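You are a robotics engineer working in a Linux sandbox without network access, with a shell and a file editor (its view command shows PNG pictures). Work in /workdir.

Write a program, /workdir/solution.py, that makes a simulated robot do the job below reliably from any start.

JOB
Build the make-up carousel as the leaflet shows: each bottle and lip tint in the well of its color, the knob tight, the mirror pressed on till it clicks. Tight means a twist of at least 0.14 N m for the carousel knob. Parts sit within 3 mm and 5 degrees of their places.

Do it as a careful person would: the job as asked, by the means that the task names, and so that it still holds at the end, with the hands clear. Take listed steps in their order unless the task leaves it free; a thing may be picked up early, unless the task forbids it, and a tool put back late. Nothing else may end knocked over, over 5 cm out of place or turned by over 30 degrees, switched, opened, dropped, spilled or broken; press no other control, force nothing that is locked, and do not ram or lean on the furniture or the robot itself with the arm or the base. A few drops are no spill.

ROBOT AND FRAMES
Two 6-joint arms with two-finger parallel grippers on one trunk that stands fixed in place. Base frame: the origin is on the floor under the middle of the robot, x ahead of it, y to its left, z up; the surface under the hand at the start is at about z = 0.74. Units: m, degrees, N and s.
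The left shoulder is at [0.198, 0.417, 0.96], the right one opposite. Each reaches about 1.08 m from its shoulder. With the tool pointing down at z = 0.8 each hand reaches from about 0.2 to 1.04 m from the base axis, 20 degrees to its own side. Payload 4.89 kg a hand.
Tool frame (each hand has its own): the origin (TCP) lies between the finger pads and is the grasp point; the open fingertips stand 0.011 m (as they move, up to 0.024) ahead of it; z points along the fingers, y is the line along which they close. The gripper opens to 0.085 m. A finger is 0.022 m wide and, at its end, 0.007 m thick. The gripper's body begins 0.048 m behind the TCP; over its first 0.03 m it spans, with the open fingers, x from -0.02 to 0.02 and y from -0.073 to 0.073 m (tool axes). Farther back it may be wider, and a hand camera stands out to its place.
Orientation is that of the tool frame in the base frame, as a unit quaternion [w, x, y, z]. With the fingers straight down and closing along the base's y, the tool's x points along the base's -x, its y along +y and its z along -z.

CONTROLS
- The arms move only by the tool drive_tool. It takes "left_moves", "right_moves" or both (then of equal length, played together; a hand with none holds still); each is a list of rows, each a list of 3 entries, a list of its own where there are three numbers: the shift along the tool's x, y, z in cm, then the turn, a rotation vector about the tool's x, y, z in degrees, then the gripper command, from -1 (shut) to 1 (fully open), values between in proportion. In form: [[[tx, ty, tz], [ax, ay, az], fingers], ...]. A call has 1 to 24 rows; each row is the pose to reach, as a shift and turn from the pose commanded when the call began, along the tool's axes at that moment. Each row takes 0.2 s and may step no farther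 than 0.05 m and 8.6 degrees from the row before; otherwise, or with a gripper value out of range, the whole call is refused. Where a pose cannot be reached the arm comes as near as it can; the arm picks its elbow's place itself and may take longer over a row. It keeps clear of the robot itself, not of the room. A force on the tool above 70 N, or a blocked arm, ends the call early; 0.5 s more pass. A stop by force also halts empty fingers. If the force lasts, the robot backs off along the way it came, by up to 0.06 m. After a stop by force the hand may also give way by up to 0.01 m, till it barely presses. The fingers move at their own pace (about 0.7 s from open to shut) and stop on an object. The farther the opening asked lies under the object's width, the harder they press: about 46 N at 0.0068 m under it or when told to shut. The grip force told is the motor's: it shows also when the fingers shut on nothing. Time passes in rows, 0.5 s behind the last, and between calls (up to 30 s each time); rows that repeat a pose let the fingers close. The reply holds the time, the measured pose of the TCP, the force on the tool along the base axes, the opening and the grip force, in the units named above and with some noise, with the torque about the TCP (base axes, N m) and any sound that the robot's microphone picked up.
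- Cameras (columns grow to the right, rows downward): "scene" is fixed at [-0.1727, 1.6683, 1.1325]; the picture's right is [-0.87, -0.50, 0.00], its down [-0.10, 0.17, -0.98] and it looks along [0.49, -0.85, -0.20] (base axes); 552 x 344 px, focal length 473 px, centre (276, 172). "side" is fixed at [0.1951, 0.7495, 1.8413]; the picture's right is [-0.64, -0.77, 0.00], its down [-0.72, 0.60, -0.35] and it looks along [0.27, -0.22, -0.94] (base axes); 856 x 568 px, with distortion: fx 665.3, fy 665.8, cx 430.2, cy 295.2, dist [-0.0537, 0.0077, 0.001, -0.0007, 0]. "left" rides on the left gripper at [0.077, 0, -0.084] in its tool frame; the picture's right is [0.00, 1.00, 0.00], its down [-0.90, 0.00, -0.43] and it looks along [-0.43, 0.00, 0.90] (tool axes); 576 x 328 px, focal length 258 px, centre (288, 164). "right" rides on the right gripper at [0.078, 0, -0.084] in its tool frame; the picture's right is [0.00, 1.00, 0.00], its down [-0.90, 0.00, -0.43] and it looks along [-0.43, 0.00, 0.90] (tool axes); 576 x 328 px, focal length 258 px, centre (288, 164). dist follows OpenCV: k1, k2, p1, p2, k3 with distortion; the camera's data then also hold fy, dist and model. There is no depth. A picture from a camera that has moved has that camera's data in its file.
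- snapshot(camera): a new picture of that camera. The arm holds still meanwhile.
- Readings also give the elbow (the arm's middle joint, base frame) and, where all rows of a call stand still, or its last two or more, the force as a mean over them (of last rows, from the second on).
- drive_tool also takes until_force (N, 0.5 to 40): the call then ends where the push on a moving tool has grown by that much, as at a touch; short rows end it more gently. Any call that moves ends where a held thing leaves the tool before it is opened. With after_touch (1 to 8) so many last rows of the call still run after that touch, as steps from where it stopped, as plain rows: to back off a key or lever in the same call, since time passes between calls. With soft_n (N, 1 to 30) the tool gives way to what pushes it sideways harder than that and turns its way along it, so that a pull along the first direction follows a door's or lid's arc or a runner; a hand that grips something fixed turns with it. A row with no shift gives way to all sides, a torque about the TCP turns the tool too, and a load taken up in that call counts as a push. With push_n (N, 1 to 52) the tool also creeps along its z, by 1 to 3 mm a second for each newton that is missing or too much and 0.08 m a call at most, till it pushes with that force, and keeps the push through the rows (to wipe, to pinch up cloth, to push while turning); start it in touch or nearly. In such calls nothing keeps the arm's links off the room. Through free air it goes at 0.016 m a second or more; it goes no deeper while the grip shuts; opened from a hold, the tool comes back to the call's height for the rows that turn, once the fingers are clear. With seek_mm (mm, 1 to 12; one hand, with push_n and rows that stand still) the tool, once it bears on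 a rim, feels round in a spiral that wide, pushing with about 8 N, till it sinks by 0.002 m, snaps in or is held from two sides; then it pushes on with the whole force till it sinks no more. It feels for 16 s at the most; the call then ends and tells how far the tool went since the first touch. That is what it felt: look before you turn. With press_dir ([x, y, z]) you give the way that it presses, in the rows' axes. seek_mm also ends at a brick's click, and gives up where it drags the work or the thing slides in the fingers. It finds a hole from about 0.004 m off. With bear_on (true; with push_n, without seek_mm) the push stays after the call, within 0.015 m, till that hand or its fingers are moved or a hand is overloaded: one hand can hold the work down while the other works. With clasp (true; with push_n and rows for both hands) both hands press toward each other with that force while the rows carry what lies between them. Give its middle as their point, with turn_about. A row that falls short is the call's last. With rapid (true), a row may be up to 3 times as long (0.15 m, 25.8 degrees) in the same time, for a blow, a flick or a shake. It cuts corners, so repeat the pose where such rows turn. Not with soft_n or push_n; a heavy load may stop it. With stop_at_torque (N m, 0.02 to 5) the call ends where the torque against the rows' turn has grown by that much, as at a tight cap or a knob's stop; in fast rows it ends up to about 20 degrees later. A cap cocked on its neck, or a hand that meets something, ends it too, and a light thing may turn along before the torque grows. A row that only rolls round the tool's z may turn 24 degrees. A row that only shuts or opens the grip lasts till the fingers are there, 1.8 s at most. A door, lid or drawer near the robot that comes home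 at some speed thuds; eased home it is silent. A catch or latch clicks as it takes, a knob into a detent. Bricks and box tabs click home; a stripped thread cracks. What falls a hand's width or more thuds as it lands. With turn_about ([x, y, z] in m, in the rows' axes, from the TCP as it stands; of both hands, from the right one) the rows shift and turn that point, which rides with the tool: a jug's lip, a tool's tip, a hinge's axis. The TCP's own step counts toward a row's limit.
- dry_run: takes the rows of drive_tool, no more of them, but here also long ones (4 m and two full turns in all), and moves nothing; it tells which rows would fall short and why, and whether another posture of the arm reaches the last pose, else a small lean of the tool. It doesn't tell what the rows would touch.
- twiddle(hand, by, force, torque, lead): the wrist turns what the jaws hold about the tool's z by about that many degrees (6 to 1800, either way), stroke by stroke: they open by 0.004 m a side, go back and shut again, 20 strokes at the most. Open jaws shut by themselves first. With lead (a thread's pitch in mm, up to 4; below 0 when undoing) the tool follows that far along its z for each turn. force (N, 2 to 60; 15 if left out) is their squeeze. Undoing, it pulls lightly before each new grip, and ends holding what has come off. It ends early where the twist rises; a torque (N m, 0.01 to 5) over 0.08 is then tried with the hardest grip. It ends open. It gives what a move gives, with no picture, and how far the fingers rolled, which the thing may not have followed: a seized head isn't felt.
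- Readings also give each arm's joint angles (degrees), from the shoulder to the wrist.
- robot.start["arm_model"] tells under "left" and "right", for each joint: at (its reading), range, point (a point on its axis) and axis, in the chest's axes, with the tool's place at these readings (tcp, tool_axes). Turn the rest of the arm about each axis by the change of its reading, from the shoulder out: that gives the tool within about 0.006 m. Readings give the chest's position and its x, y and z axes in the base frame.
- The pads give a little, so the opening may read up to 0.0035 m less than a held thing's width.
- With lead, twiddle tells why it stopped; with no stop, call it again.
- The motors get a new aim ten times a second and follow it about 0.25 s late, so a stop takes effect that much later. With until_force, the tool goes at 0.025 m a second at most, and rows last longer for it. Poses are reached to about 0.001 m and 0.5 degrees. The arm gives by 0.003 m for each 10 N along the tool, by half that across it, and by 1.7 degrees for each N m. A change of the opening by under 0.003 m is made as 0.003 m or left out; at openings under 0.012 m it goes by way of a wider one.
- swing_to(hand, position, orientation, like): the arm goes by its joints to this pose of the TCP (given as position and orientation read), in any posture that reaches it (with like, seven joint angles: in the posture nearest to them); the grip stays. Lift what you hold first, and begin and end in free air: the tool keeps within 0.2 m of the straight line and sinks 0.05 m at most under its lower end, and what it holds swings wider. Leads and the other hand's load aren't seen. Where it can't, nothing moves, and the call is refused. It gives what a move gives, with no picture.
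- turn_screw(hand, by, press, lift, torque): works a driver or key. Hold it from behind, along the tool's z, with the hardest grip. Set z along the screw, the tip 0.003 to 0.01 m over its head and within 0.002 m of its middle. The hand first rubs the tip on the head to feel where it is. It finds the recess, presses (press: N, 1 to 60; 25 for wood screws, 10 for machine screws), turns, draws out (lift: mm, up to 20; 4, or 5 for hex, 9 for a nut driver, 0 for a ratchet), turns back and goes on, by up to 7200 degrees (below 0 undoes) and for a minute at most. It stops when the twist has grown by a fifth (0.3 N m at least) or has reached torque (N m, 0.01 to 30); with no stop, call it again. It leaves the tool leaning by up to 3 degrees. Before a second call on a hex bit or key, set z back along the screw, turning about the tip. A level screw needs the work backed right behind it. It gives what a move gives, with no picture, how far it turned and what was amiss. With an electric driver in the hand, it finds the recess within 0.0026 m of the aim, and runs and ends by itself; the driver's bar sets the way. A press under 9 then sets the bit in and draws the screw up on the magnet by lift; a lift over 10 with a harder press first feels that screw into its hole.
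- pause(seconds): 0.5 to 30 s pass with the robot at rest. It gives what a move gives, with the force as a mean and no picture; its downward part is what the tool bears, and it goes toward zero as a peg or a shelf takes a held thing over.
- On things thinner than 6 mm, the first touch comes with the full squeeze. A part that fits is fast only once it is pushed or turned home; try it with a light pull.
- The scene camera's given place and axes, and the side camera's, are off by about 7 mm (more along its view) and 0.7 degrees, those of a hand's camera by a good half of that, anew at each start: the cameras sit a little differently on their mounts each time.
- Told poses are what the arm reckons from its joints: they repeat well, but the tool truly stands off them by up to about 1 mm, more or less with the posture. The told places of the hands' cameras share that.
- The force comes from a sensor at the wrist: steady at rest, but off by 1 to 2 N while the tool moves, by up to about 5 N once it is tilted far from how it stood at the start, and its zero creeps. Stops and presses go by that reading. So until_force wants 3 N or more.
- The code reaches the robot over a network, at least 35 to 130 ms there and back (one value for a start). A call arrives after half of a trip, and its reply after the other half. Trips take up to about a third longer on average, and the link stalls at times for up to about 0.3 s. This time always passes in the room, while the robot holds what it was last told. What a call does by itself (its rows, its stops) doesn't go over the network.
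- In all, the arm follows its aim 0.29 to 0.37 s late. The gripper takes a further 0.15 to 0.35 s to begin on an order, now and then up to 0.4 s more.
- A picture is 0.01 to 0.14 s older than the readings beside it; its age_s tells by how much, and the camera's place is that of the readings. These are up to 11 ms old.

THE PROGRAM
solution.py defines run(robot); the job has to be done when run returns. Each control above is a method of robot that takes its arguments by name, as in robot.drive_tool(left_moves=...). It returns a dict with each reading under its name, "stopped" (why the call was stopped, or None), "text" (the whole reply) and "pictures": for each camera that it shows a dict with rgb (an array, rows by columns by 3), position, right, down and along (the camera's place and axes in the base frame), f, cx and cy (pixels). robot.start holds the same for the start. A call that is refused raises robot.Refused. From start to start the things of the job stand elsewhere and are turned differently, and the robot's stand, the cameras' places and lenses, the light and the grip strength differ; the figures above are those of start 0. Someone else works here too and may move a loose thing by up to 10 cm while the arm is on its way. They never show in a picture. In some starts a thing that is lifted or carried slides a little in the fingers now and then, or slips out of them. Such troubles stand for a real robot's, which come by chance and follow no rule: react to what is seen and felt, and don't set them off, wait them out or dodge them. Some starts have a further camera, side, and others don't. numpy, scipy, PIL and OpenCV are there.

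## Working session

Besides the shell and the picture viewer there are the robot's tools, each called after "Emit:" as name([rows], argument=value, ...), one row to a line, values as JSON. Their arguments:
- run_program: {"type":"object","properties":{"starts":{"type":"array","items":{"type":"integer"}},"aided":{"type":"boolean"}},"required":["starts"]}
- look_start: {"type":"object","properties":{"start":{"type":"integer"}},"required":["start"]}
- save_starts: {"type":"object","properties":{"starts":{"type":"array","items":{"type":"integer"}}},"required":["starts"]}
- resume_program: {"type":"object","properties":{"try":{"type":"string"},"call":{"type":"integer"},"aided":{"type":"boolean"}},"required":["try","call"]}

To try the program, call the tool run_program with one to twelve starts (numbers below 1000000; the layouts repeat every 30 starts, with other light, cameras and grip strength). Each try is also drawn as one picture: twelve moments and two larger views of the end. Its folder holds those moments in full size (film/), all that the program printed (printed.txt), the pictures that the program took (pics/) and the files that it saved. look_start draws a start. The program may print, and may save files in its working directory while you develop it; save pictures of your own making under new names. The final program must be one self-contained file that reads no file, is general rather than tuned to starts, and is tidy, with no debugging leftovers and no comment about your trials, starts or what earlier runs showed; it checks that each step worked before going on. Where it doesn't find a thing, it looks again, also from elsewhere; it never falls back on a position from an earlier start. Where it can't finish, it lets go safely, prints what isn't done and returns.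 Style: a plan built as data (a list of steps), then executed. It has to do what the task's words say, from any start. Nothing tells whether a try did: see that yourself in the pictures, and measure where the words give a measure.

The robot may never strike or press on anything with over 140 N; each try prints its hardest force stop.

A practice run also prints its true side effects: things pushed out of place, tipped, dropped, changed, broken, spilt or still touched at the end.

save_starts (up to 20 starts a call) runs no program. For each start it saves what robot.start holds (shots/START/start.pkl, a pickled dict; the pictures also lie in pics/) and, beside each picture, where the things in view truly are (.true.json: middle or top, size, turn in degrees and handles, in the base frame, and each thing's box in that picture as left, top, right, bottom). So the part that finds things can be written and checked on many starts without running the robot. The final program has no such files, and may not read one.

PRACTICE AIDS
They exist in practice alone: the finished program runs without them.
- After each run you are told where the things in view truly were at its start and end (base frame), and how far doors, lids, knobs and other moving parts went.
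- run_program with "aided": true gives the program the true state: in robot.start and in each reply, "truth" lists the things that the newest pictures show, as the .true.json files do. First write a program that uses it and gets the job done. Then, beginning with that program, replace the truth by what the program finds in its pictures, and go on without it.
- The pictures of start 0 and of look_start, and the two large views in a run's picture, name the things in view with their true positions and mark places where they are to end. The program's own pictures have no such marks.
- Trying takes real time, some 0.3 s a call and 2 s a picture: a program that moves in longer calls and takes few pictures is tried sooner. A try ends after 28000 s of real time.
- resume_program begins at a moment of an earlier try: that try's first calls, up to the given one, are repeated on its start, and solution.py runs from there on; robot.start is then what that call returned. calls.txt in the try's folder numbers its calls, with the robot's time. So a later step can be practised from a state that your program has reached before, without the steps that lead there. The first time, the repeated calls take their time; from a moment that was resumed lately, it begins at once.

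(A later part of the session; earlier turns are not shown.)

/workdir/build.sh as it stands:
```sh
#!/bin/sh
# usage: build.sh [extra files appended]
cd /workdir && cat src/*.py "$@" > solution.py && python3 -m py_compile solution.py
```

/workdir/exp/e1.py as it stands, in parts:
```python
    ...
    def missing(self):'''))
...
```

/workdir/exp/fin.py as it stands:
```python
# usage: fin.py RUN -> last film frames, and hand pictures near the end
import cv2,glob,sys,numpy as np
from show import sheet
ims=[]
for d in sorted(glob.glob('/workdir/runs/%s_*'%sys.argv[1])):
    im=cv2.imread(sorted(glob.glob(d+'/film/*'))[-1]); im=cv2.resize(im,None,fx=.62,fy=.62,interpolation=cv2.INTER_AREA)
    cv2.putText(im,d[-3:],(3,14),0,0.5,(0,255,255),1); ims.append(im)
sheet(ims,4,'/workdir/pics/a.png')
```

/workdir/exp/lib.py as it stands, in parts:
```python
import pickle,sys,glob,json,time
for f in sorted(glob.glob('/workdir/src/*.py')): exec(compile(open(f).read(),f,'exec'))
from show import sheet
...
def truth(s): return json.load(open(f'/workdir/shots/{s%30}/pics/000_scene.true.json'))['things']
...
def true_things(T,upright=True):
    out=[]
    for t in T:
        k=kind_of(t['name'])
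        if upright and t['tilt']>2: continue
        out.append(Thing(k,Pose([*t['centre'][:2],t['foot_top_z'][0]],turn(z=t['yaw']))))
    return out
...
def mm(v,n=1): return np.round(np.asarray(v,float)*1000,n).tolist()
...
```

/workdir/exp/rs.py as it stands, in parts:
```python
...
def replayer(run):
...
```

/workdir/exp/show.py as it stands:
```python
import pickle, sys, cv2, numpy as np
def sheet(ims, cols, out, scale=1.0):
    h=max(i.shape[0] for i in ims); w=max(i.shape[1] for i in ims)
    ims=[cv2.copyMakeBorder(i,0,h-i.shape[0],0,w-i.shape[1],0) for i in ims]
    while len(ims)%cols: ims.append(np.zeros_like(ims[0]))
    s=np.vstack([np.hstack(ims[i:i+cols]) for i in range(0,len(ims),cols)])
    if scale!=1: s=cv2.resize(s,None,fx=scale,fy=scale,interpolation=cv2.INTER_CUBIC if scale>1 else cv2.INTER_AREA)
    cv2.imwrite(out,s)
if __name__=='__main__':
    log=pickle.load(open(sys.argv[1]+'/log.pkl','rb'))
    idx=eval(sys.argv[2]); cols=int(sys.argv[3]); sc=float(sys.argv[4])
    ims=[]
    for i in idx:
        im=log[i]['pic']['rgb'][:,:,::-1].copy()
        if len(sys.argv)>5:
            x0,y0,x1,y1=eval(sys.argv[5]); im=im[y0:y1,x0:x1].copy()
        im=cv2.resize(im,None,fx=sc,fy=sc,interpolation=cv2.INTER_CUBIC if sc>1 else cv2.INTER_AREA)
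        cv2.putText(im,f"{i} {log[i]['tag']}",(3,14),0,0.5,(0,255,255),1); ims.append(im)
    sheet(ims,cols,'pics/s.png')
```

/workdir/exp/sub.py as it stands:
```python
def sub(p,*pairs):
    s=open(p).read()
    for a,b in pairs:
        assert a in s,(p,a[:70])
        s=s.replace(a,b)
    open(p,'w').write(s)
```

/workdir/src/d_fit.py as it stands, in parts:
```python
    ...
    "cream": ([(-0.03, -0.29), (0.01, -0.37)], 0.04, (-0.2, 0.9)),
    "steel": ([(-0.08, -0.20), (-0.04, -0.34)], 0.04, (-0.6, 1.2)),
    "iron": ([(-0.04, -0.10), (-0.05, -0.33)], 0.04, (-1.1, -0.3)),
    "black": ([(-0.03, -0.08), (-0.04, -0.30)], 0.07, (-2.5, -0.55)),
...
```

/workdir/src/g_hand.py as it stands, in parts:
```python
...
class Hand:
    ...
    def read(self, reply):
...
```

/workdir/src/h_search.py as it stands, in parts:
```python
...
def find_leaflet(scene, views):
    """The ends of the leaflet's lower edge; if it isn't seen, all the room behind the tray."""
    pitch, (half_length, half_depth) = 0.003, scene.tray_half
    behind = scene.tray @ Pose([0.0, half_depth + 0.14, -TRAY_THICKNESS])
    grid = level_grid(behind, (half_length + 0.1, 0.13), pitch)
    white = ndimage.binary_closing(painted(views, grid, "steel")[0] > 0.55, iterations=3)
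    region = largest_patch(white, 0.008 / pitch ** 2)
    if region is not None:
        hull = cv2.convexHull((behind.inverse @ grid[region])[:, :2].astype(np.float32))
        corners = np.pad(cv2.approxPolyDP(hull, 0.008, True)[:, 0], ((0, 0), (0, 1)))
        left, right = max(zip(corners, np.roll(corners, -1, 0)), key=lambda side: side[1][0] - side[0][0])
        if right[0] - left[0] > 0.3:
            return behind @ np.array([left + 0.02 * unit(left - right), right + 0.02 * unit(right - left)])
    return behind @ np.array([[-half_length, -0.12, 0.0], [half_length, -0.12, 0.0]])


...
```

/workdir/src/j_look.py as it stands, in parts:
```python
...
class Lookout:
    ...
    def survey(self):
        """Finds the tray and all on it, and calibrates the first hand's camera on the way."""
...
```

```bash
cd /workdir/exp && python br2.py > /tmp/before.txt; grep -l '"steel"' ../src/*.py; python - <<'E'
from sub import sub
import glob
for f in glob.glob('/workdir/src/*.py'):
    s=open(f).read()
    if '"steel": ([' in s:
        sub(f,('''    "steel": ([(-0.08, -0.20), (-0.04, -0.34)], 0.04, (-0.6, 1.2)),
''','''    "paper": ([(-0.08, -0.20), (-0.04, -0.34)], 0.04, (-0.6, 1.2)),
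    "steel": ([(-0.12, -0.17), (-0.08, -0.20), (-0.04, -0.34)], 0.04, (-0.6, 1.2)),
'''))
    if 'grid, "steel")' in s: sub(f,('grid, "steel")','grid, "paper")'))
E
python br2.py > /tmp/after.txt; paste <(cut -c1-48 /tmp/before.txt | tail -14) <(cut -c1-48 /tmp/after.txt | tail -14)
```

```text
../src/b_parts.py
../src/d_fit.py
../src/h_search.py
[215.7, 611.4, 749.0] 10.526752462519596 0.69903	[215.7, 611.4, 749.0] 10.526752462519596 0.77676
3 score 0.51 edge 0.80 paint 0.34 spill 0.57 [-0	3 score 0.70 edge 0.80 paint 0.89 spill 0.58 [-0
4 score 0.77 edge 0.77 paint 0.91 spill 0.25 [-0	4 score 0.77 edge 0.77 paint 0.98 spill 0.25 [-0
7 score 0.65 edge 0.86 paint 0.45 spill 0.24 [-0	7 score 0.82 edge 0.86 paint 0.91 spill 0.24 [-0
8 score 0.76 edge 0.80 paint 0.74 spill 0.15 [-0	8 score 0.82 edge 0.80 paint 0.99 spill 0.16 [-0
23 score 0.72 edge 0.86 paint 0.54 spill 0.32 [-	23 score 0.80 edge 0.86 paint 0.92 spill 0.33 [-
62 score 0.71 edge 0.74 paint 0.98 spill 0.43 [-	62 score 0.70 edge 0.74 paint 1.00 spill 0.49 [-
63 score 0.47 edge 0.88 paint 0.14 spill 0.19 [-	63 score 0.81 edge 0.88 paint 0.63 spill 0.20 [-
64 score 0.79 edge 0.75 paint 0.89 spill 0.06 [-	64 score 0.79 edge 0.75 paint 1.00 spill 0.06 [-
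65 score 0.41 edge 0.82 paint 0.09 spill 0.22 [-	65 score 0.60 edge 0.82 paint 0.37 spill 0.25 [-
66 score 0.38 edge 0.76 paint 0.16 spill 0.25 [-	66 score 0.70 edge 0.76 paint 0.60 spill 0.31 [-
67 score 0.44 edge 0.83 paint 0.15 spill 0.27 [-	67 score 0.67 edge 0.83 paint 0.51 spill 0.30 [-
68 score 0.33 edge 0.83 paint 0.02 spill 0.30 [-	68 score 0.49 edge 0.83 paint 0.16 spill 0.31 [-
127 score 0.12 edge 0.17 paint 0.09 spill 0.23 [	127 score 0.16 edge 0.17 paint 0.25 spill 0.42 [
```

```bash
cd /workdir/exp && cat > br4.py <<'E'
from rs import *
for name in sys.argv[1:]:
    b=replayer(name); s=int(name.split('start')[1])
    try: b.lookout.survey()
    except Exception as e: print(name,'ERR',repr(e)); continue
    t=[x for x in true_things(truth(s),False) if x.kind=='bearing'][0]
    print(name,b.used,[(mm(x.middle-t.middle),round(float(x.score),2)) for x in b.scene.things if x.kind=='bearing'],b.scene.missing(),flush=True)
E
(timeout 560 python br4.py 051_start166 051_start160 051_start168 051_start169 051_start165 050_start159 > /tmp/a.txt 2>&1 &
timeout 560 python br4.py 051_start167 051_start161 050_start150 050_start154 050_start157 050_start151 > /tmp/b.txt 2>&1; wait); cat /tmp/a.txt /tmp/b.txt
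```

```text
051_start166 16 [([0.7, 0.1, 5.7], 0.78)] []
051_start160 18 [([0.1, -0.5, 6.4], 0.74)] []
051_start168 16 [([0.5, 0.4, -0.8], 0.81)] []
051_start169 18 [([-0.6, 0.6, 0.5], 0.81)] []
051_start167 18 [([0.3, 0.3, 11.0], 0.78)] []
051_start161 18 [([0.1, -0.4, -0.4], 0.82)] []
050_start150 10 [([-0.7, -6.5, -0.1], 0.9)] []
050_start154 18 [([-0.2, 0.0, -0.2], 0.86)] []
050_start157 18 [([-0.6, -0.3, 8.4], 0.77)] []
```

```bash
cd /workdir && ./build.sh && diff solution.py old/solution_050.py; python -c "import solution" && cp solution.py old/solution_052.py && cp -r src old/src_052
```

```text
472,473c472
<     "paper": ([(-0.08, -0.20), (-0.04, -0.34)], 0.04, (-0.6, 1.2)),
<     "steel": ([(-0.12, -0.17), (-0.08, -0.20), (-0.04, -0.34)], 0.04, (-0.6, 1.2)),
---
>     "steel": ([(-0.08, -0.20), (-0.04, -0.34)], 0.04, (-0.6, 1.2)),
1297c1296
<     white = ndimage.binary_closing(painted(views, grid, "paper")[0] > 0.55, iterations=3)
---
>     white = ndimage.binary_closing(painted(views, grid, "steel")[0] > 0.55, iterations=3)
```

Emit:
run_program(starts=[170,171,172,173,174,175,176,177,178,179])

```text
start 170: the program ran to its end; ended at 1511 s after 904 calls; force stops 0; side effects: none; picture: runs/052_start170/film.png
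truly, at the start (base frame, m): carousel foot middle [0.774, 0.018, 0.829], turned -135.0 degrees; turntable bearing middle [0.532, 0.069, 0.751], turned 6.0 degrees; large carousel tier middle [0.95, 0.174, 0.765], turned -135.0 degrees; carousel divider middle [0.509, -0.205, 0.773], turned -135.0 degrees; carousel divider middle [0.535, -0.231, 0.773], turned -135.0 degrees; carousel divider middle [0.56, -0.256, 0.773], turned -135.0 degrees; carousel divider middle [0.585, -0.281, 0.773], turned -135.0 degrees; red nail lacquer middle [0.604, -0.013, 0.779], turned 115.0 degrees; teal nail lacquer middle [0.856, 0.343, 0.779], turned 34.0 degrees; yellow nail lacquer middle [0.641, 0.059, 0.779], turned -16.0 degrees; blue nail lacquer middle [0.909, 0.369, 0.779], turned 116.0 degrees; carousel spacer middle [0.466, -0.029, 0.771], turned -117.0 degrees; small carousel tier middle [0.677, -0.125, 0.767], turned -59.0 degrees; pink lip tint middle [0.473, -0.084, 0.781], turned -147.0 degrees; orange lip tint middle [0.653, 0.111, 0.781], turned -72.0 degrees; purple lip tint middle [0.605, 0.121, 0.781], turned 116.0 degrees
truly, at the end (base frame, m): carousel foot middle [0.774, 0.019, 0.829], turned -135.0 degrees; turntable bearing middle [0.774, 0.019, 0.772], turned 82.0 degrees; large carousel tier middle [0.774, 0.019, 0.794], turned -135.0 degrees; carousel divider middle [0.734, -0.021, 0.807], turned -135.0 degrees; carousel divider middle [0.814, -0.021, 0.807], turned 135.0 degrees; carousel divider middle [0.815, 0.06, 0.807], turned 45.0 degrees; carousel divider middle [0.734, 0.059, 0.807], turned -45.0 degrees; red nail lacquer middle [0.774, -0.047, 0.813], turned 109.0 degrees; teal nail lacquer middle [0.84, 0.019, 0.813], turned 19.0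 degrees; yellow nail lacquer middle [0.775, 0.084, 0.813], turned -31.0 degrees; blue nail lacquer middle [0.709, 0.018, 0.813], turned 102.0 degrees; carousel spacer middle [0.774, 0.019, 0.834], turned -88.0 degrees; small carousel tier middle [0.774, 0.019, 0.876], turned -135.0 degrees; pink lip tint middle [0.747, -0.008, 0.895], turned -72.0 degrees; orange lip tint middle [0.801, -0.009, 0.895], turned -86.0 degrees; purple lip tint middle [0.801, 0.045, 0.895], turned 161.0 degrees
Trying again: the divider has slipped out of the fingers.
Trying again: the divider has slipped out of the fingers.
The knob is tight at 0.22 N m.
The carousel is built, and the mirror has clicked.

start 171: the program ran to its end; ended at 1398 s after 866 calls; force stops 0; side effects: none; picture: runs/052_start171/film.png
truly, at the start (base frame, m): carousel foot middle [0.809, -0.088, 0.829], turned -135.0 degrees; turntable bearing middle [0.802, 0.11, 0.752], turned -135.0 degrees; large carousel tier middle [1.027, 0.127, 0.765], turned -39.0 degrees; carousel divider middle [0.544, -0.311, 0.773], turned -135.0 degrees; carousel divider middle [0.57, -0.337, 0.773], turned -135.0 degrees; carousel divider middle [0.595, -0.362, 0.773], turned -135.0 degrees; carousel divider middle [0.621, -0.387, 0.773], turned -135.0 degrees; red nail lacquer middle [0.581, -0.059, 0.779], turned -60.0 degrees; teal nail lacquer middle [0.908, 0.27, 0.779], turned 174.0 degrees; yellow nail lacquer middle [0.647, -0.141, 0.779], turned -131.0 degrees; blue nail lacquer middle [0.911, 0.192, 0.779], turned -135.0 degrees; carousel spacer middle [0.629, 0.014, 0.771], turned -35.0 degrees; small carousel tier middle [0.711, -0.276, 0.767], turned 36.0 degrees; pink lip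 tint middle [0.701, -0.153, 0.781], turned 94.0 degrees; orange lip tint middle [0.749, 0.132, 0.781], turned -169.0 degrees; purple lip tint middle [0.732, 0.062, 0.781], turned 71.0 degrees
truly, at the end (base frame, m): carousel foot middle [0.807, -0.087, 0.829], turned -135.0 degrees; turntable bearing middle [0.808, -0.087, 0.772], turned -166.0 degrees; large carousel tier middle [0.807, -0.087, 0.794], turned -46.0 degrees; carousel divider middle [0.846, -0.127, 0.807], turned -46.0 degrees; carousel divider middle [0.768, -0.046, 0.807], turned -46.0 degrees; carousel divider middle [0.767, -0.126, 0.807], turned -136.0 degrees; carousel divider middle [0.848, -0.047, 0.807], turned 44.0 degrees; red nail lacquer middle [0.872, -0.088, 0.813], turned -45.0 degrees; teal nail lacquer middle [0.808, -0.021, 0.813], turned 143.0 degrees; yellow nail lacquer middle [0.743, -0.086, 0.813], turned -135.0 degrees; blue nail lacquer middle [0.806, -0.152, 0.813], turned 164.0 degrees; carousel spacer middle [0.807, -0.086, 0.834], turned -6.0 degrees; small carousel tier middle [0.807, -0.087, 0.876], turned -45.0 degrees; pink lip tint middle [0.834, -0.113, 0.895], turned 90.0 degrees; orange lip tint middle [0.834, -0.06, 0.895], turned -140.0 degrees; purple lip tint middle [0.78, -0.06, 0.895], turned 56.0 degrees
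The knob is tight at 0.23 N m.
The carousel is built, and the mirror has clicked.

start 172: the program ran to its end; ended at 1304 s after 813 calls; force stops 0; side effects: none; picture: runs/052_start172/film.png
truly, at the start (base frame, m): carousel foot middle [0.809, 0.035, 0.829], turned 37.0 degrees; turntable bearing middle [0.734, 0.259, 0.752], turned -144.0 degrees; large carousel tier middle [0.986, 0.209, 0.765], turned -135.0 degrees; carousel divider middle [0.544, -0.17, 0.773], turned -135.0 degrees; carousel divider middle [0.57, -0.195, 0.773], turned -135.0 degrees; carousel divider middle [0.595, -0.221, 0.773], turned -135.0 degrees; carousel divider middle [0.621, -0.246, 0.773], turned -135.0 degrees; red nail lacquer middle [0.68, 0.145, 0.779], turned 129.0 degrees; teal nail lacquer middle [0.855, 0.298, 0.779], turned -135.0 degrees; yellow nail lacquer middle [0.544, 0.046, 0.779], turned -123.0 degrees; blue nail lacquer middle [0.967, 0.389, 0.779], turned 119.0 degrees; carousel spacer middle [0.64, 0.009, 0.771], turned 69.0 degrees; small carousel tier middle [0.7, -0.117, 0.767], turned 115.0 degrees; pink lip tint middle [0.493, -0.022, 0.781], turned 157.0 degrees; orange lip tint middle [0.646, 0.23, 0.749], turned -134.0 degrees; purple lip tint middle [0.435, -0.073, 0.781], turned 129.0 degrees
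truly, at the end (base frame, m): carousel foot middle [0.809, 0.036, 0.829], turned 37.0 degrees; turntable bearing middle [0.809, 0.036, 0.772], turned -147.0 degrees; large carousel tier middle [0.809, 0.036, 0.794], turned -139.0 degrees; carousel divider middle [0.765, -0.001, 0.807], turned -139.0 degrees; carousel divider middle [0.846, -0.007, 0.807], turned 131.0 degrees; carousel divider middle [0.852, 0.073, 0.807], turned 41.0 degrees; carousel divider middle [0.772, 0.08, 0.807], turned -49.0 degrees; red nail lacquer middle [0.804, -0.028, 0.813], turned 109.0 degrees; teal nail lacquer middle [0.874, 0.031, 0.813], turned -155.0 degrees; yellow nail lacquer middle [0.814, 0.101, 0.813], turned -126.0 degrees; blue nail lacquer middle [0.744, 0.041, 0.813], turned 99.0 degrees; carousel spacer middle [0.809, 0.036, 0.834], turned 100.0 degrees; small carousel tier middle [0.808, 0.036, 0.876], turned -137.0 degrees; pink lip tint middle [0.781, 0.011, 0.895], turned -144.0 degrees; orange lip tint middle [0.834, 0.009, 0.895], turned 26.0 degrees; purple lip tint middle [0.837, 0.062, 0.895], turned -144.0 degrees
The knob is tight at 0.22 N m.
The carousel is built, and the mirror has clicked.

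start 173: the program ran to its end; ended at 1429 s after 880 calls; force stops 0; side effects: none; picture: runs/052_start173/film.png
truly, at the start (base frame, m): carousel foot middle [0.809, -0.017, 0.829], turned -135.0 degrees; turntable bearing middle [0.822, 0.211, 0.752], turned 106.0 degrees; large carousel tier middle [0.986, 0.139, 0.765], turned -135.0 degrees; carousel divider middle [0.544, -0.24, 0.773], turned -135.0 degrees; carousel divider middle [0.57, -0.266, 0.773], turned -135.0 degrees; carousel divider middle [0.595, -0.291, 0.773], turned -135.0 degrees; carousel divider middle [0.621, -0.317, 0.773], turned -135.0 degrees; red nail lacquer middle [0.641, 0.009, 0.779], turned -15.0 degrees; teal nail lacquer middle [0.878, 0.329, 0.779], turned 173.0 degrees; yellow nail lacquer middle [0.523, -0.055, 0.779], turned -103.0 degrees; blue nail lacquer middle [0.998, 0.305, 0.779], turned 148.0 degrees; carousel spacer middle [0.456, -0.095, 0.771], turned 22.0 degrees; small carousel tier middle [0.717, -0.18, 0.767], turned -135.0 degrees; pink lip tint middle [0.618, -0.03, 0.781], turned 113.0 degrees; orange lip tint middle [0.578, -0.099, 0.781], turned -50.0 degrees; purple lip tint middle [0.715, 0.056, 0.781], turned -153.0 degrees
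truly, at the end (base frame, m): carousel foot middle [0.808, -0.018, 0.829], turned -136.0 degrees; turntable bearing middle [0.808, -0.018, 0.772], turned 91.0 degrees; large carousel tier middle [0.808, -0.018, 0.794], turned -135.0 degrees; carousel divider middle [0.767, -0.058, 0.807], turned -135.0 degrees; carousel divider middle [0.848, -0.058, 0.807], turned 135.0 degrees; carousel divider middle [0.847, 0.023, 0.807], turned -135.0 degrees; carousel divider middle [0.767, 0.022, 0.807], turned 135.0 degrees; red nail lacquer middle [0.809, -0.083, 0.813], turned -30.0 degrees; teal nail lacquer middle [0.872, -0.017, 0.813], turned 157.0 degrees; yellow nail lacquer middle [0.807, 0.047, 0.813], turned -102.0 degrees; blue nail lacquer middle [0.742, -0.018, 0.813], turned 118.0 degrees; carousel spacer middle [0.808, -0.018, 0.834], turned 67.0 degrees; small carousel tier middle [0.808, -0.018, 0.876], turned -134.0 degrees; pink lip tint middle [0.781, -0.045, 0.895], turned 173.0 degrees; orange lip tint middle [0.835, -0.044, 0.895], turned -64.0 degrees; purple lip tint middle [0.835, 0.009, 0.895], turned -107.0 degrees
The knob is tight at 0.22 N m.
The carousel is built, and the mirror has clicked.

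start 174: the program ran to its end; ended at 1339 s after 807 calls; force stops 0; side effects: none; picture: runs/052_start174/film.png
truly, at the start (base frame, m): carousel foot middle [0.484, 0.56, 0.829], turned -90.0 degrees; turntable bearing middle [0.294, 0.698, 0.752], turned 12.0 degrees; large carousel tier middle [0.499, 0.795, 0.765], turned -90.0 degrees; carousel divider middle [0.455, 0.215, 0.773], turned -90.0 degrees; carousel divider middle [0.491, 0.215, 0.773], turned -90.0 degrees; carousel divider middle [0.527, 0.215, 0.773], turned -90.0 degrees; carousel divider middle [0.563, 0.215, 0.773], turned -90.0 degrees; red nail lacquer middle [0.321, 0.446, 0.779], turned 18.0 degrees; teal nail lacquer middle [0.286, 0.791, 0.779], turned -43.0 degrees; yellow nail lacquer middle [0.303, 0.547, 0.779], turned -49.0 degrees; blue nail lacquer middle [0.373, 0.892, 0.779], turned -104.0 degrees; carousel spacer middle [0.243, 0.62, 0.752], turned -84.0 degrees; small carousel tier middle [0.516, 0.392, 0.767], turned 20.0 degrees; pink lip tint middle [0.357, 0.359, 0.781], turned 10.0 degrees; orange lip tint middle [0.363, 0.583, 0.781], turned -80.0 degrees; purple lip tint middle [0.395, 0.399, 0.781], turned 112.0 degrees
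truly, at the end (base frame, m): carousel foot middle [0.484, 0.56, 0.829], turned -90.0 degrees; turntable bearing middle [0.484, 0.56, 0.772], turned -39.0 degrees; large carousel tier middle [0.484, 0.56, 0.794], turned -91.0 degrees; carousel divider middle [0.482, 0.503, 0.807], turned 89.0 degrees; carousel divider middle [0.54, 0.559, 0.807], turned -1.0 degrees; carousel divider middle [0.485, 0.617, 0.807], turned -91.0 degrees; carousel divider middle [0.426, 0.562, 0.807], turned -1.0 degrees; red nail lacquer middle [0.528, 0.513, 0.813], turned 32.0 degrees; teal nail lacquer middle [0.53, 0.605, 0.813], turned -88.0 degrees; yellow nail lacquer middle [0.438, 0.608, 0.813], turned -50.0 degrees; blue nail lacquer middle [0.437, 0.516, 0.813], turned -150.0 degrees; carousel spacer middle [0.484, 0.561, 0.834], turned -159.0 degrees; small carousel tier middle [0.484, 0.56, 0.876], turned -91.0 degrees; pink lip tint middle [0.483, 0.522, 0.895], turned 69.0 degrees; orange lip tint middle [0.522, 0.559, 0.895], turned -81.0 degrees; purple lip tint middle [0.485, 0.598, 0.895], turned 171.0 degrees
The knob is tight at 0.24 N m.
The carousel is built, and the mirror has clicked.

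start 175: the program ran to its end; ended at 1629 s after 976 calls; force stops 0; side effects: none; picture: runs/052_start175/film.png
truly, at the start (base frame, m): carousel foot middle [0.434, 0.46, 0.829], turned -90.0 degrees; turntable bearing middle [0.245, 0.551, 0.752], turned 137.0 degrees; large carousel tier middle [0.449, 0.695, 0.765], turned -90.0 degrees; carousel divider middle [0.405, 0.115, 0.773], turned -90.0 degrees; carousel divider middle [0.441, 0.115, 0.773], turned -90.0 degrees; carousel divider middle [0.477, 0.115, 0.773], turned -90.0 degrees; carousel divider middle [0.513, 0.115, 0.773], turned -90.0 degrees; red nail lacquer middle [0.409, 0.302, 0.779], turned 143.0 degrees; teal nail lacquer middle [0.26, 0.691, 0.779], turned 67.0 degrees; yellow nail lacquer middle [0.3, 0.427, 0.779], turned 155.0 degrees; blue nail lacquer middle [0.329, 0.775, 0.779], turned 4.0 degrees; carousel spacer middle [0.413, 0.213, 0.771], turned 75.0 degrees; small carousel tier middle [0.498, 0.248, 0.767], turned 90.0 degrees; pink lip tint middle [0.245, 0.306, 0.781], turned 42.0 degrees; orange lip tint middle [0.327, 0.321, 0.781], turned 161.0 degrees; purple lip tint middle [0.257, 0.412, 0.781], turned -104.0 degrees
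truly, at the end (base frame, m): carousel foot middle [0.434, 0.46, 0.829], turned -90.0 degrees; turntable bearing middle [0.434, 0.46, 0.772], turned 142.0 degrees; large carousel tier middle [0.434, 0.46, 0.794], turned -90.0 degrees; carousel divider middle [0.434, 0.403, 0.807], turned 90.0 degrees; carousel divider middle [0.491, 0.459, 0.807], turned 0.0 degrees; carousel divider middle [0.434, 0.516, 0.807], turned -90.0 degrees; carousel divider middle [0.377, 0.459, 0.807], turned 0.0 degrees; red nail lacquer middle [0.481, 0.414, 0.813], turned 156.0 degrees; teal nail lacquer middle [0.481, 0.505, 0.813], turned 15.0 degrees; yellow nail lacquer middle [0.388, 0.505, 0.813], turned 167.0 degrees; blue nail lacquer middle [0.388, 0.414, 0.813], turned -41.0 degrees; carousel spacer middle [0.434, 0.46, 0.834], turned -173.0 degrees; small carousel tier middle [0.434, 0.46, 0.876], turned -89.0 degrees; pink lip tint middle [0.435, 0.422, 0.895], turned 14.0 degrees; orange lip tint middle [0.473, 0.461, 0.895], turned 162.0 degrees; purple lip tint middle [0.434, 0.498, 0.895], turned -28.0 degrees
Trying again: the divider is no longer where it was.
Trying again: the small tier has slipped out of the fingers.
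The knob is tight at 0.23 N m.
Trying again: the mirror has slipped out of the fingers.
The carousel is built, and the mirror has clicked.

start 176: the program ran to its end; ended at 1470 s after 897 calls; force stops 0; side effects: none; picture: runs/052_start176/film.png
truly, at the start (base frame, m): carousel foot middle [0.774, -0.052, 0.829], turned -135.0 degrees; turntable bearing middle [0.767, 0.146, 0.752], turned -135.0 degrees; large carousel tier middle [0.95, 0.103, 0.765], turned -135.0 degrees; carousel divider middle [0.509, -0.276, 0.773], turned -135.0 degrees; carousel divider middle [0.535, -0.301, 0.773], turned -135.0 degrees; carousel divider middle [0.56, -0.327, 0.773], turned -135.0 degrees; carousel divider middle [0.585, -0.352, 0.773], turned -135.0 degrees; red nail lacquer middle [0.704, 0.076, 0.779], turned 73.0 degrees; teal nail lacquer middle [0.839, 0.269, 0.779], turned -51.0 degrees; yellow nail lacquer middle [0.493, -0.11, 0.779], turned -83.0 degrees; blue nail lacquer middle [0.955, 0.285, 0.779], turned 62.0 degrees; carousel spacer middle [0.59, 0.014, 0.771], turned -60.0 degrees; small carousel tier middle [0.646, -0.238, 0.767], turned -39.0 degrees; pink lip tint middle [0.51, -0.062, 0.781], turned 70.0 degrees; orange lip tint middle [0.653, -0.007, 0.781], turned -41.0 degrees; purple lip tint middle [0.53, -0.196, 0.781], turned 124.0 degrees
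truly, at the end (base frame, m): carousel foot middle [0.773, -0.052, 0.829], turned -135.0 degrees; turntable bearing middle [0.773, -0.052, 0.772], turned -142.0 degrees; large carousel tier middle [0.773, -0.052, 0.794], turned -135.0 degrees; carousel divider middle [0.733, -0.093, 0.807], turned 45.0 degrees; carousel divider middle [0.814, -0.093, 0.807], turned -45.0 degrees; carousel divider middle [0.814, -0.012, 0.807], turned -135.0 degrees; carousel divider middle [0.734, -0.012, 0.807], turned 135.0 degrees; red nail lacquer middle [0.773, -0.118, 0.813], turned 43.0 degrees; teal nail lacquer middle [0.838, -0.053, 0.813], turned -79.0 degrees; yellow nail lacquer middle [0.774, 0.012, 0.813], turned -68.0 degrees; blue nail lacquer middle [0.708, -0.052, 0.813], turned 32.0 degrees; carousel spacer middle [0.774, -0.053, 0.834], turned -25.0 degrees; small carousel tier middle [0.774, -0.053, 0.876], turned -135.0 degrees; pink lip tint middle [0.746, -0.08, 0.895], turned 131.0 degrees; orange lip tint middle [0.801, -0.08, 0.895], turned -41.0 degrees; purple lip tint middle [0.8, -0.026, 0.895], turned -146.0 degrees
Trying again: the knob has slipped out of the fingers.
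The knob is tight at 0.23 N m.
The carousel is built, and the mirror has clicked.

start 177: the program ran to its end; ended at 1487 s after 886 calls; force stops 0; side effects: none; picture: runs/052_start177/film.png
truly, at the start (base frame, m): carousel foot middle [0.435, 0.517, 0.829], turned -89.0 degrees; turntable bearing middle [0.229, 0.618, 0.751], turned -12.0 degrees; large carousel tier middle [0.447, 0.752, 0.765], turned -89.0 degrees; carousel divider middle [0.41, 0.171, 0.773], turned -89.0 degrees; carousel divider middle [0.446, 0.172, 0.773], turned -89.0 degrees; carousel divider middle [0.482, 0.172, 0.773], turned -89.0 degrees; carousel divider middle [0.518, 0.173, 0.773], turned -89.0 degrees; red nail lacquer middle [0.25, 0.389, 0.779], turned 92.0 degrees; teal nail lacquer middle [0.235, 0.721, 0.779], turned -174.0 degrees; yellow nail lacquer middle [0.254, 0.306, 0.779], turned 39.0 degrees; blue nail lacquer middle [0.3, 0.802, 0.779], turned 62.0 degrees; carousel spacer middle [0.24, 0.203, 0.771], turned 74.0 degrees; small carousel tier middle [0.487, 0.337, 0.767], turned -89.0 degrees; pink lip tint middle [0.264, 0.149, 0.781], turned -55.0 degrees; orange lip tint middle [0.238, 0.564, 0.781], turned -101.0 degrees; purple lip tint middle [0.402, 0.254, 0.781], turned 19.0 degrees
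truly, at the end (base frame, m): carousel foot middle [0.436, 0.518, 0.829], turned -92.0 degrees; turntable bearing middle [0.437, 0.518, 0.772], turned -24.0 degrees; large carousel tier middle [0.436, 0.519, 0.794], turned -94.0 degrees; carousel divider middle [0.432, 0.462, 0.807], turned 86.0 degrees; carousel divider middle [0.493, 0.515, 0.807], turned -4.0 degrees; carousel divider middle [0.44, 0.575, 0.807], turned -94.0 degrees; carousel divider middle [0.379, 0.523, 0.807], turned -4.0 degrees; red nail lacquer middle [0.48, 0.47, 0.813], turned 134.0 degrees; teal nail lacquer middle [0.485, 0.562, 0.813], turned 136.0 degrees; yellow nail lacquer middle [0.394, 0.568, 0.813], turned 110.0 degrees; blue nail lacquer middle [0.387, 0.476, 0.813], turned 12.0 degrees; carousel spacer middle [0.437, 0.519, 0.834], turned -69.0 degrees; small carousel tier middle [0.436, 0.519, 0.876], turned -94.0 degrees; pink lip tint middle [0.433, 0.48, 0.895], turned 45.0 degrees; orange lip tint middle [0.474, 0.516, 0.895], turned -121.0 degrees; purple lip tint middle [0.44, 0.556, 0.895], turned 88.0 degrees
Trying again: the divider is no longer where it was.
The knob is tight at 0.25 N m.
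The carousel is built, and the mirror has clicked.

start 178: the program ran to its end; ended at 1204 s after 799 calls; force stops 0; side effects: none; picture: runs/052_start178/film.png
truly, at the start (base frame, m): carousel foot middle [0.761, 0.026, 0.829], turned -109.0 degrees; turntable bearing middle [0.747, 0.283, 0.751], turned 71.0 degrees; large carousel tier middle [0.956, 0.183, 0.765], turned -135.0 degrees; carousel divider middle [0.516, -0.198, 0.773], turned -135.0 degrees; carousel divider middle [0.542, -0.223, 0.773], turned -135.0 degrees; carousel divider middle [0.567, -0.249, 0.773], turned -135.0 degrees; carousel divider middle [0.593, -0.274, 0.773], turned -135.0 degrees; red nail lacquer middle [0.617, -0.027, 0.779], turned 174.0 degrees; teal nail lacquer middle [0.832, 0.346, 0.779], turned -84.0 degrees; yellow nail lacquer middle [0.663, 0.191, 0.779], turned -27.0 degrees; blue nail lacquer middle [0.907, 0.309, 0.779], turned 41.0 degrees; carousel spacer middle [0.466, -0.058, 0.771], turned 97.0 degrees; small carousel tier middle [0.689, -0.137, 0.767], turned -135.0 degrees; pink lip tint middle [0.522, 0.018, 0.781], turned 152.0 degrees; orange lip tint middle [0.62, 0.137, 0.781], turned 176.0 degrees; purple lip tint middle [0.596, 0.098, 0.781], turned -110.0 degrees
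truly, at the end (base frame, m): carousel foot middle [0.761, 0.025, 0.829], turned -109.0 degrees; turntable bearing middle [0.761, 0.025, 0.772], turned 125.0 degrees; large carousel tier middle [0.761, 0.025, 0.794], turned -133.0 degrees; carousel divider middle [0.722, -0.016, 0.807], turned -133.0 degrees; carousel divider middle [0.803, -0.014, 0.807], turned 137.0 degrees; carousel divider middle [0.8, 0.067, 0.807], turned 47.0 degrees; carousel divider middle [0.72, 0.064, 0.807], turned -43.0 degrees; red nail lacquer middle [0.763, -0.04, 0.813], turned 173.0 degrees; teal nail lacquer middle [0.826, 0.027, 0.813], turned -98.0 degrees; yellow nail lacquer middle [0.759, 0.09, 0.813], turned -40.0 degrees; blue nail lacquer middle [0.697, 0.023, 0.813], turned 13.0 degrees; carousel spacer middle [0.761, 0.025, 0.834], turned 127.0 degrees; small carousel tier middle [0.761, 0.026, 0.876], turned -133.0 degrees; pink lip tint middle [0.735, -0.003, 0.895], turned -146.0 degrees; orange lip tint middle [0.789, 0.0, 0.895], turned 149.0 degrees; purple lip tint middle [0.786, 0.054, 0.895], turned -64.0 degrees
The knob is tight at 0.23 N m.
The carousel is built, and the mirror has clicked.

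start 179: the program ran to its end; ended at 1459 s after 889 calls; force stops 0; side effects: none; picture: runs/052_start179/film.png
truly, at the start (base frame, m): carousel foot middle [0.758, 0.102, 0.829], turned 119.0 degrees; turntable bearing middle [0.717, 0.308, 0.752], turned 51.0 degrees; large carousel tier middle [0.95, 0.245, 0.765], turned -135.0 degrees; carousel divider middle [0.509, -0.134, 0.773], turned -135.0 degrees; carousel divider middle [0.535, -0.16, 0.773], turned -135.0 degrees; carousel divider middle [0.56, -0.185, 0.773], turned -135.0 degrees; carousel divider middle [0.585, -0.211, 0.773], turned -135.0 degrees; red nail lacquer middle [0.56, -0.052, 0.779], turned 99.0 degrees; teal nail lacquer middle [0.808, 0.328, 0.779], turned 111.0 degrees; yellow nail lacquer middle [0.554, 0.123, 0.779], turned -77.0 degrees; blue nail lacquer middle [0.945, 0.425, 0.779], turned -71.0 degrees; carousel spacer middle [0.651, 0.241, 0.771], turned -45.0 degrees; small carousel tier middle [0.667, -0.093, 0.767], turned 138.0 degrees; pink lip tint middle [0.514, 0.083, 0.781], turned -104.0 degrees; orange lip tint middle [0.608, 0.191, 0.781], turned -40.0 degrees; purple lip tint middle [0.6, 0.059, 0.781], turned -84.0 degrees
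truly, at the end (base frame, m): carousel foot middle [0.758, 0.102, 0.829], turned 119.0 degrees; turntable bearing middle [0.758, 0.102, 0.772], turned 35.0 degrees; large carousel tier middle [0.759, 0.101, 0.794], turned -129.0 degrees; carousel divider middle [0.723, 0.058, 0.807], turned -129.0 degrees; carousel divider middle [0.802, 0.065, 0.807], turned 141.0 degrees; carousel divider middle [0.795, 0.146, 0.807], turned 50.0 degrees; carousel divider middle [0.715, 0.137, 0.807], turned 141.0 degrees; red nail lacquer middle [0.765, 0.037, 0.813], turned 106.0 degrees; teal nail lacquer middle [0.823, 0.108, 0.813], turned 101.0 degrees; yellow nail lacquer middle [0.752, 0.166, 0.813], turned -86.0 degrees; blue nail lacquer middle [0.694, 0.095, 0.813], turned -95.0 degrees; carousel spacer middle [0.759, 0.101, 0.834], turned -68.0 degrees; small carousel tier middle [0.759, 0.102, 0.876], turned -130.0 degrees; pink lip tint middle [0.734, 0.072, 0.895], turned -40.0 degrees; orange lip tint middle [0.787, 0.076, 0.895], turned -50.0 degrees; purple lip tint middle [0.783, 0.13, 0.895], turned -34.0 degrees
Trying again: the knob has slipped out of the fingers.
Trying again: the knob has slipped out of the fingers.
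The knob is tight at 0.24 N m.
Trying again: something is in the way of the mirror.
The carousel is built, and the mirror has clicked.
```

```bash
cd /workdir/exp && cmp ../solution.py ../old/solution_052.py && echo same && python fin.py 052 && python fin2.py 052 "{170:(0.774,0.019),171:(0.807,-0.087),172:(0.809,0.036),173:(0.808,-0.018),174:(0.484,0.56),175:(0.434,0.46),176:(0.773,-0.052),177:(0.436,0.518),178:(0.761,0.025),179:(0.758,0.102)}"; ls -la ../pics/a.png ../pics/f?.png
```

```text
same
-rw-r--r-- 1 agent agent 1575472 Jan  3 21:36 ../pics/a.png
-rw-r--r-- 1 agent agent 1116023 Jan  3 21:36 ../pics/f0.png
-rw-r--r-- 1 agent agent 1347800 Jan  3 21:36 ../pics/f1.png
-rw-r--r-- 1 agent agent 1414434 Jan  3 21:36 ../pics/f2.png
```

View /workdir/pics/a.png

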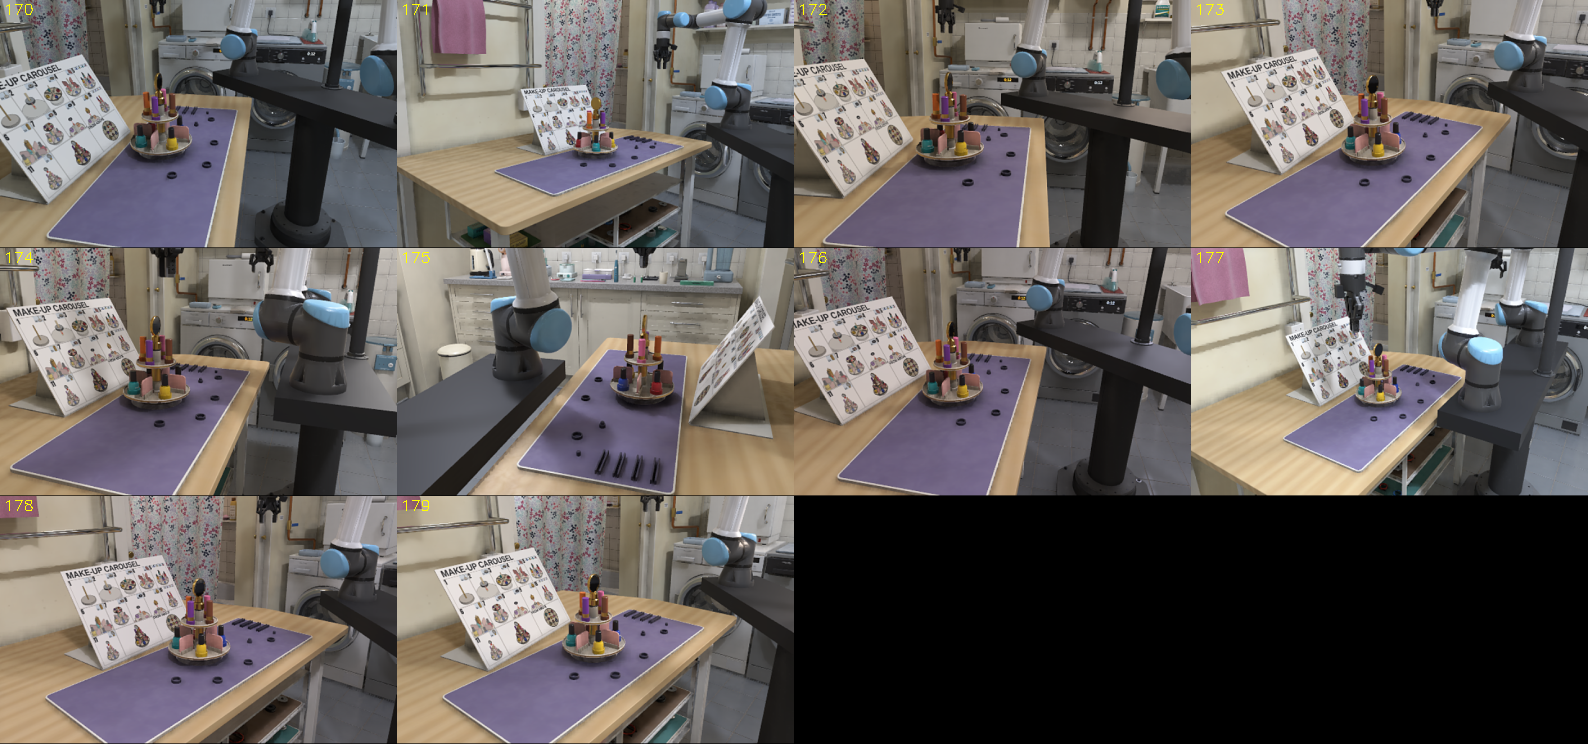

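View /workdir/pics/f0.png

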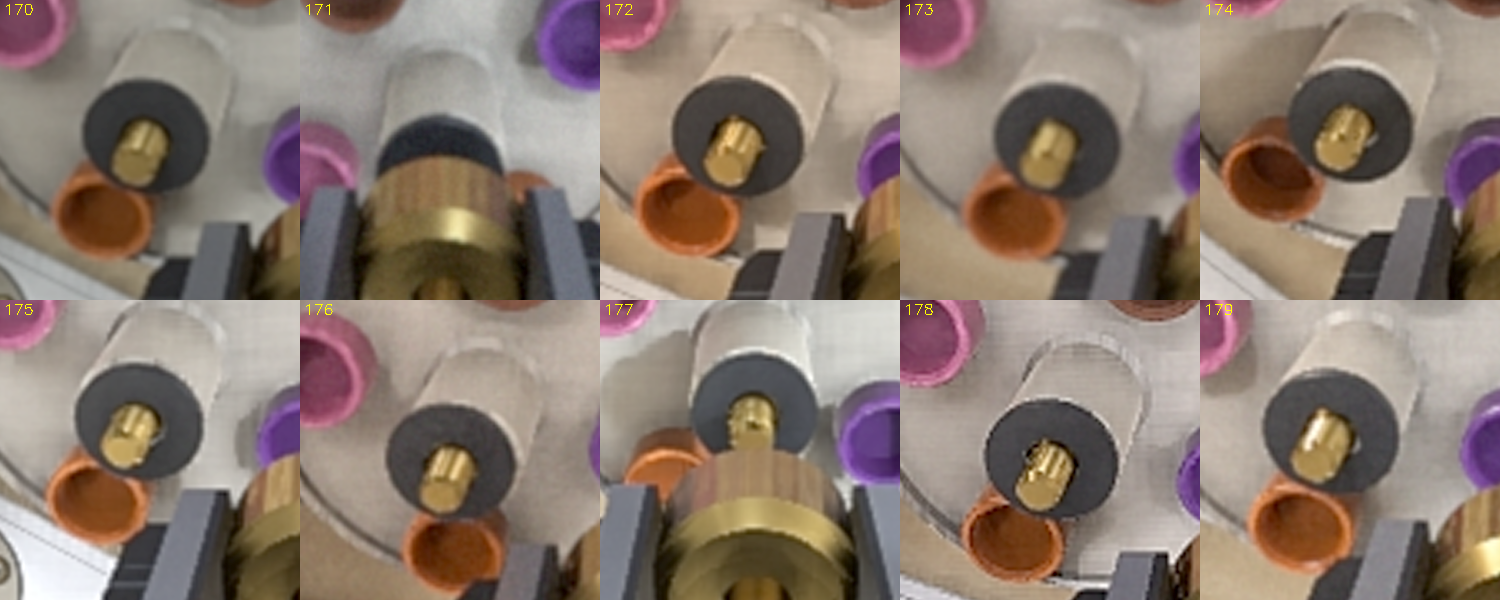

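View /workdir/pics/f1.png

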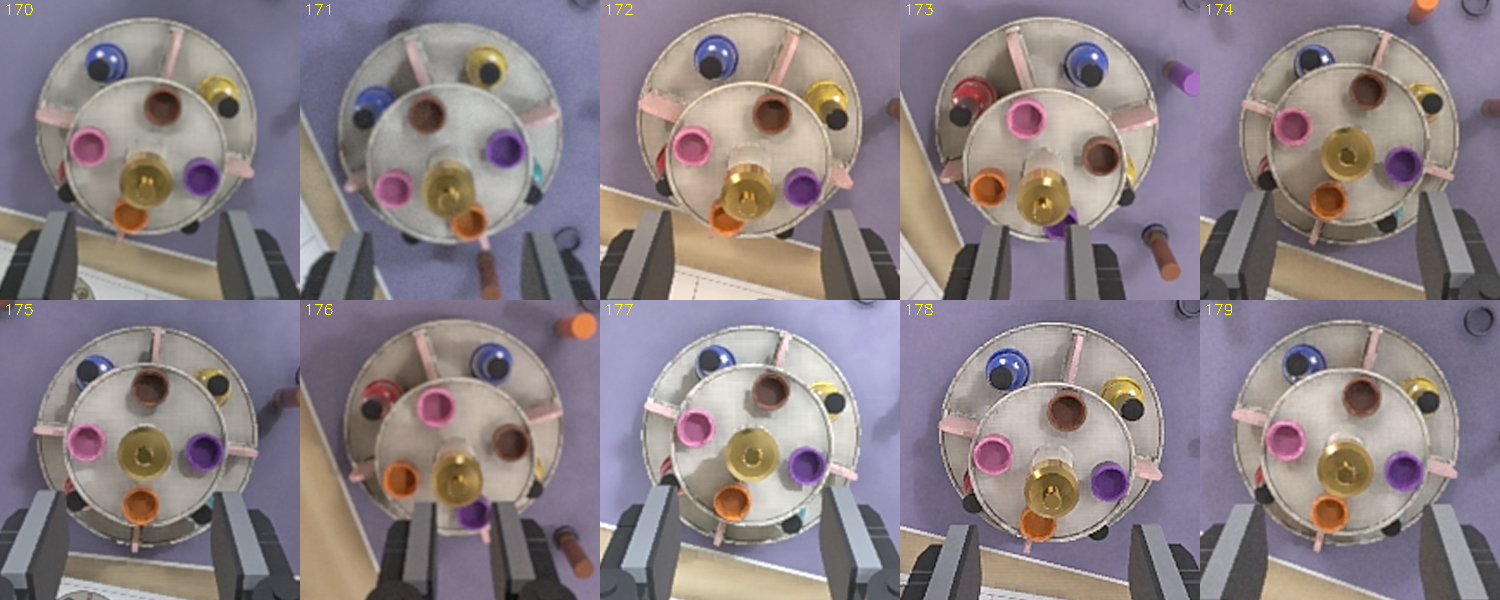

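View /workdir/pics/f2.png

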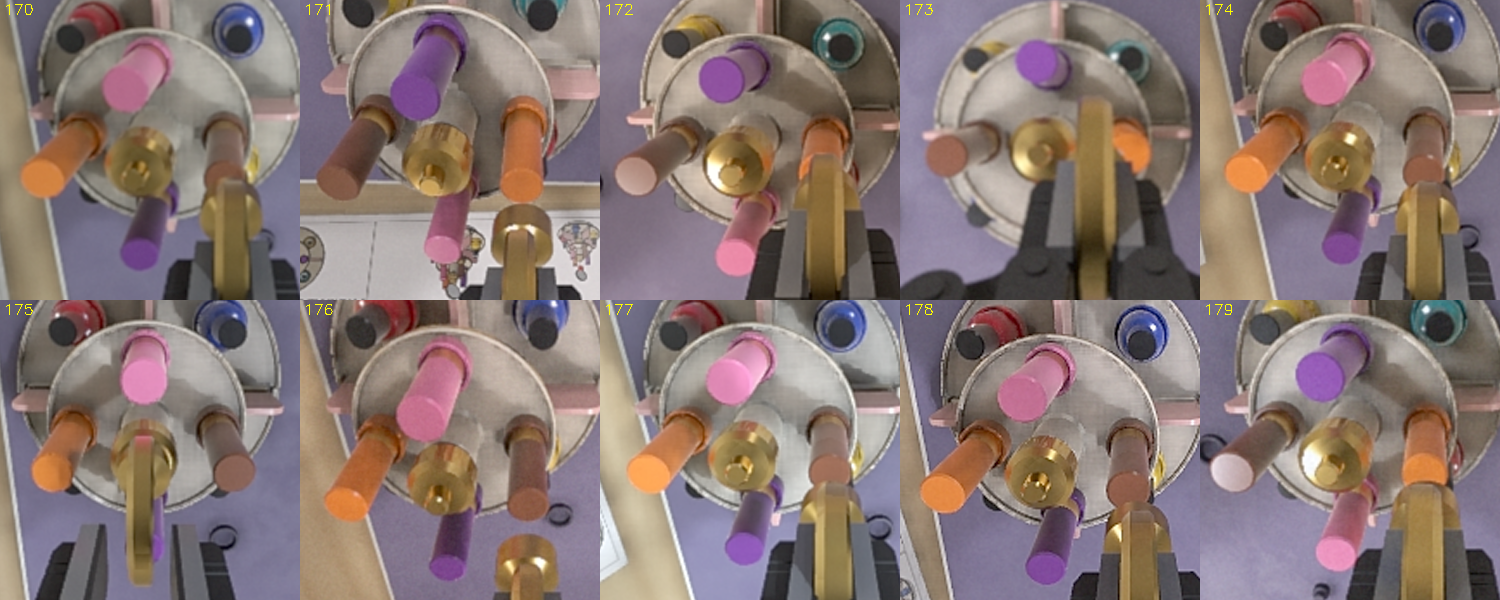

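```bash
cd /workdir && for s in 175 179; do echo == $s; tail -12 runs/052_start$s/calls.txt | cut -c1-220; ls runs/052_start$s/film; done; grep -n -i "click" solution.py; for d in runs/052_start*; do echo -n "$d "; grep -ci "thud" $d/calls.txt; done
```

```text
== 175
965 1614.3 s drive_tool
966 1617.0 s drive_tool
967 1618.2 s drive_tool
968 1619.3 s drive_tool
969 1620.7 s drive_tool
970 1621.8 s drive_tool
971 1623.0 s drive_tool
972 1624.0 s drive_tool
973 1625.1 s drive_tool
974 1626.3 s drive_tool
975 1626.5 s dry_run
976 1628.8 s drive_tool
00_0s.png
01_46s.png
02_122s.png
03_176s.png
04_247s.png
05_380s.png
06_523s.png
07_821s.png
08_965s.png
09_1127s.png
10_1397s.png
11_1629s.png
== 179
878 1441.1 s drive_tool
879 1442.3 s drive_tool
880 1443.5 s drive_tool
881 1444.7 s drive_tool
882 1445.9 s drive_tool
883 1447.1 s drive_tool
884 1448.3 s drive_tool
885 1449.5 s drive_tool
886 1450.8 s drive_tool
887 1451.2 s dry_run
888 1456.4 s drive_tool
889 1458.6 s drive_tool
00_0s.png
01_40s.png
02_112s.png
03_185s.png
04_263s.png
05_365s.png
06_503s.png
07_696s.png
08_910s.png
09_1123s.png
10_1316s.png
11_1459s.png
979:        self.clicks, self.shunned, self.has_lost_hold = 0, [], False
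994:        self.clicks += any(sound in reply["text"].partition("heard:")[2] for sound in ("click", "snap"))
2201:        self.views, self.clicks = [], self.hand.clicks
2319:        """Presses the part onto its pin, and tells whether it has clicked."""
2321:        if self.hand.press_down(self.tool_at(-2 * MM), HELD_PUSH) < 2 * MM and self.hand.clicks == self.clicks:
2323:        return self.hand.clicks > self.clicks
2340:            return self.step.finish != "press" or hand.clicks > self.clicks
2417:        """Puts the part in and makes sure that it sits: by its twist or click, or else by pictures.
2659:        print("The carousel is built, and the mirror has clicked.")
runs/052_start170 0
runs/052_start171 0
runs/052_start172 0
runs/052_start173 0
runs/052_start174 0
runs/052_start175 0
runs/052_start176 0
runs/052_start177 0
runs/052_start178 0
runs/052_start179 0
```

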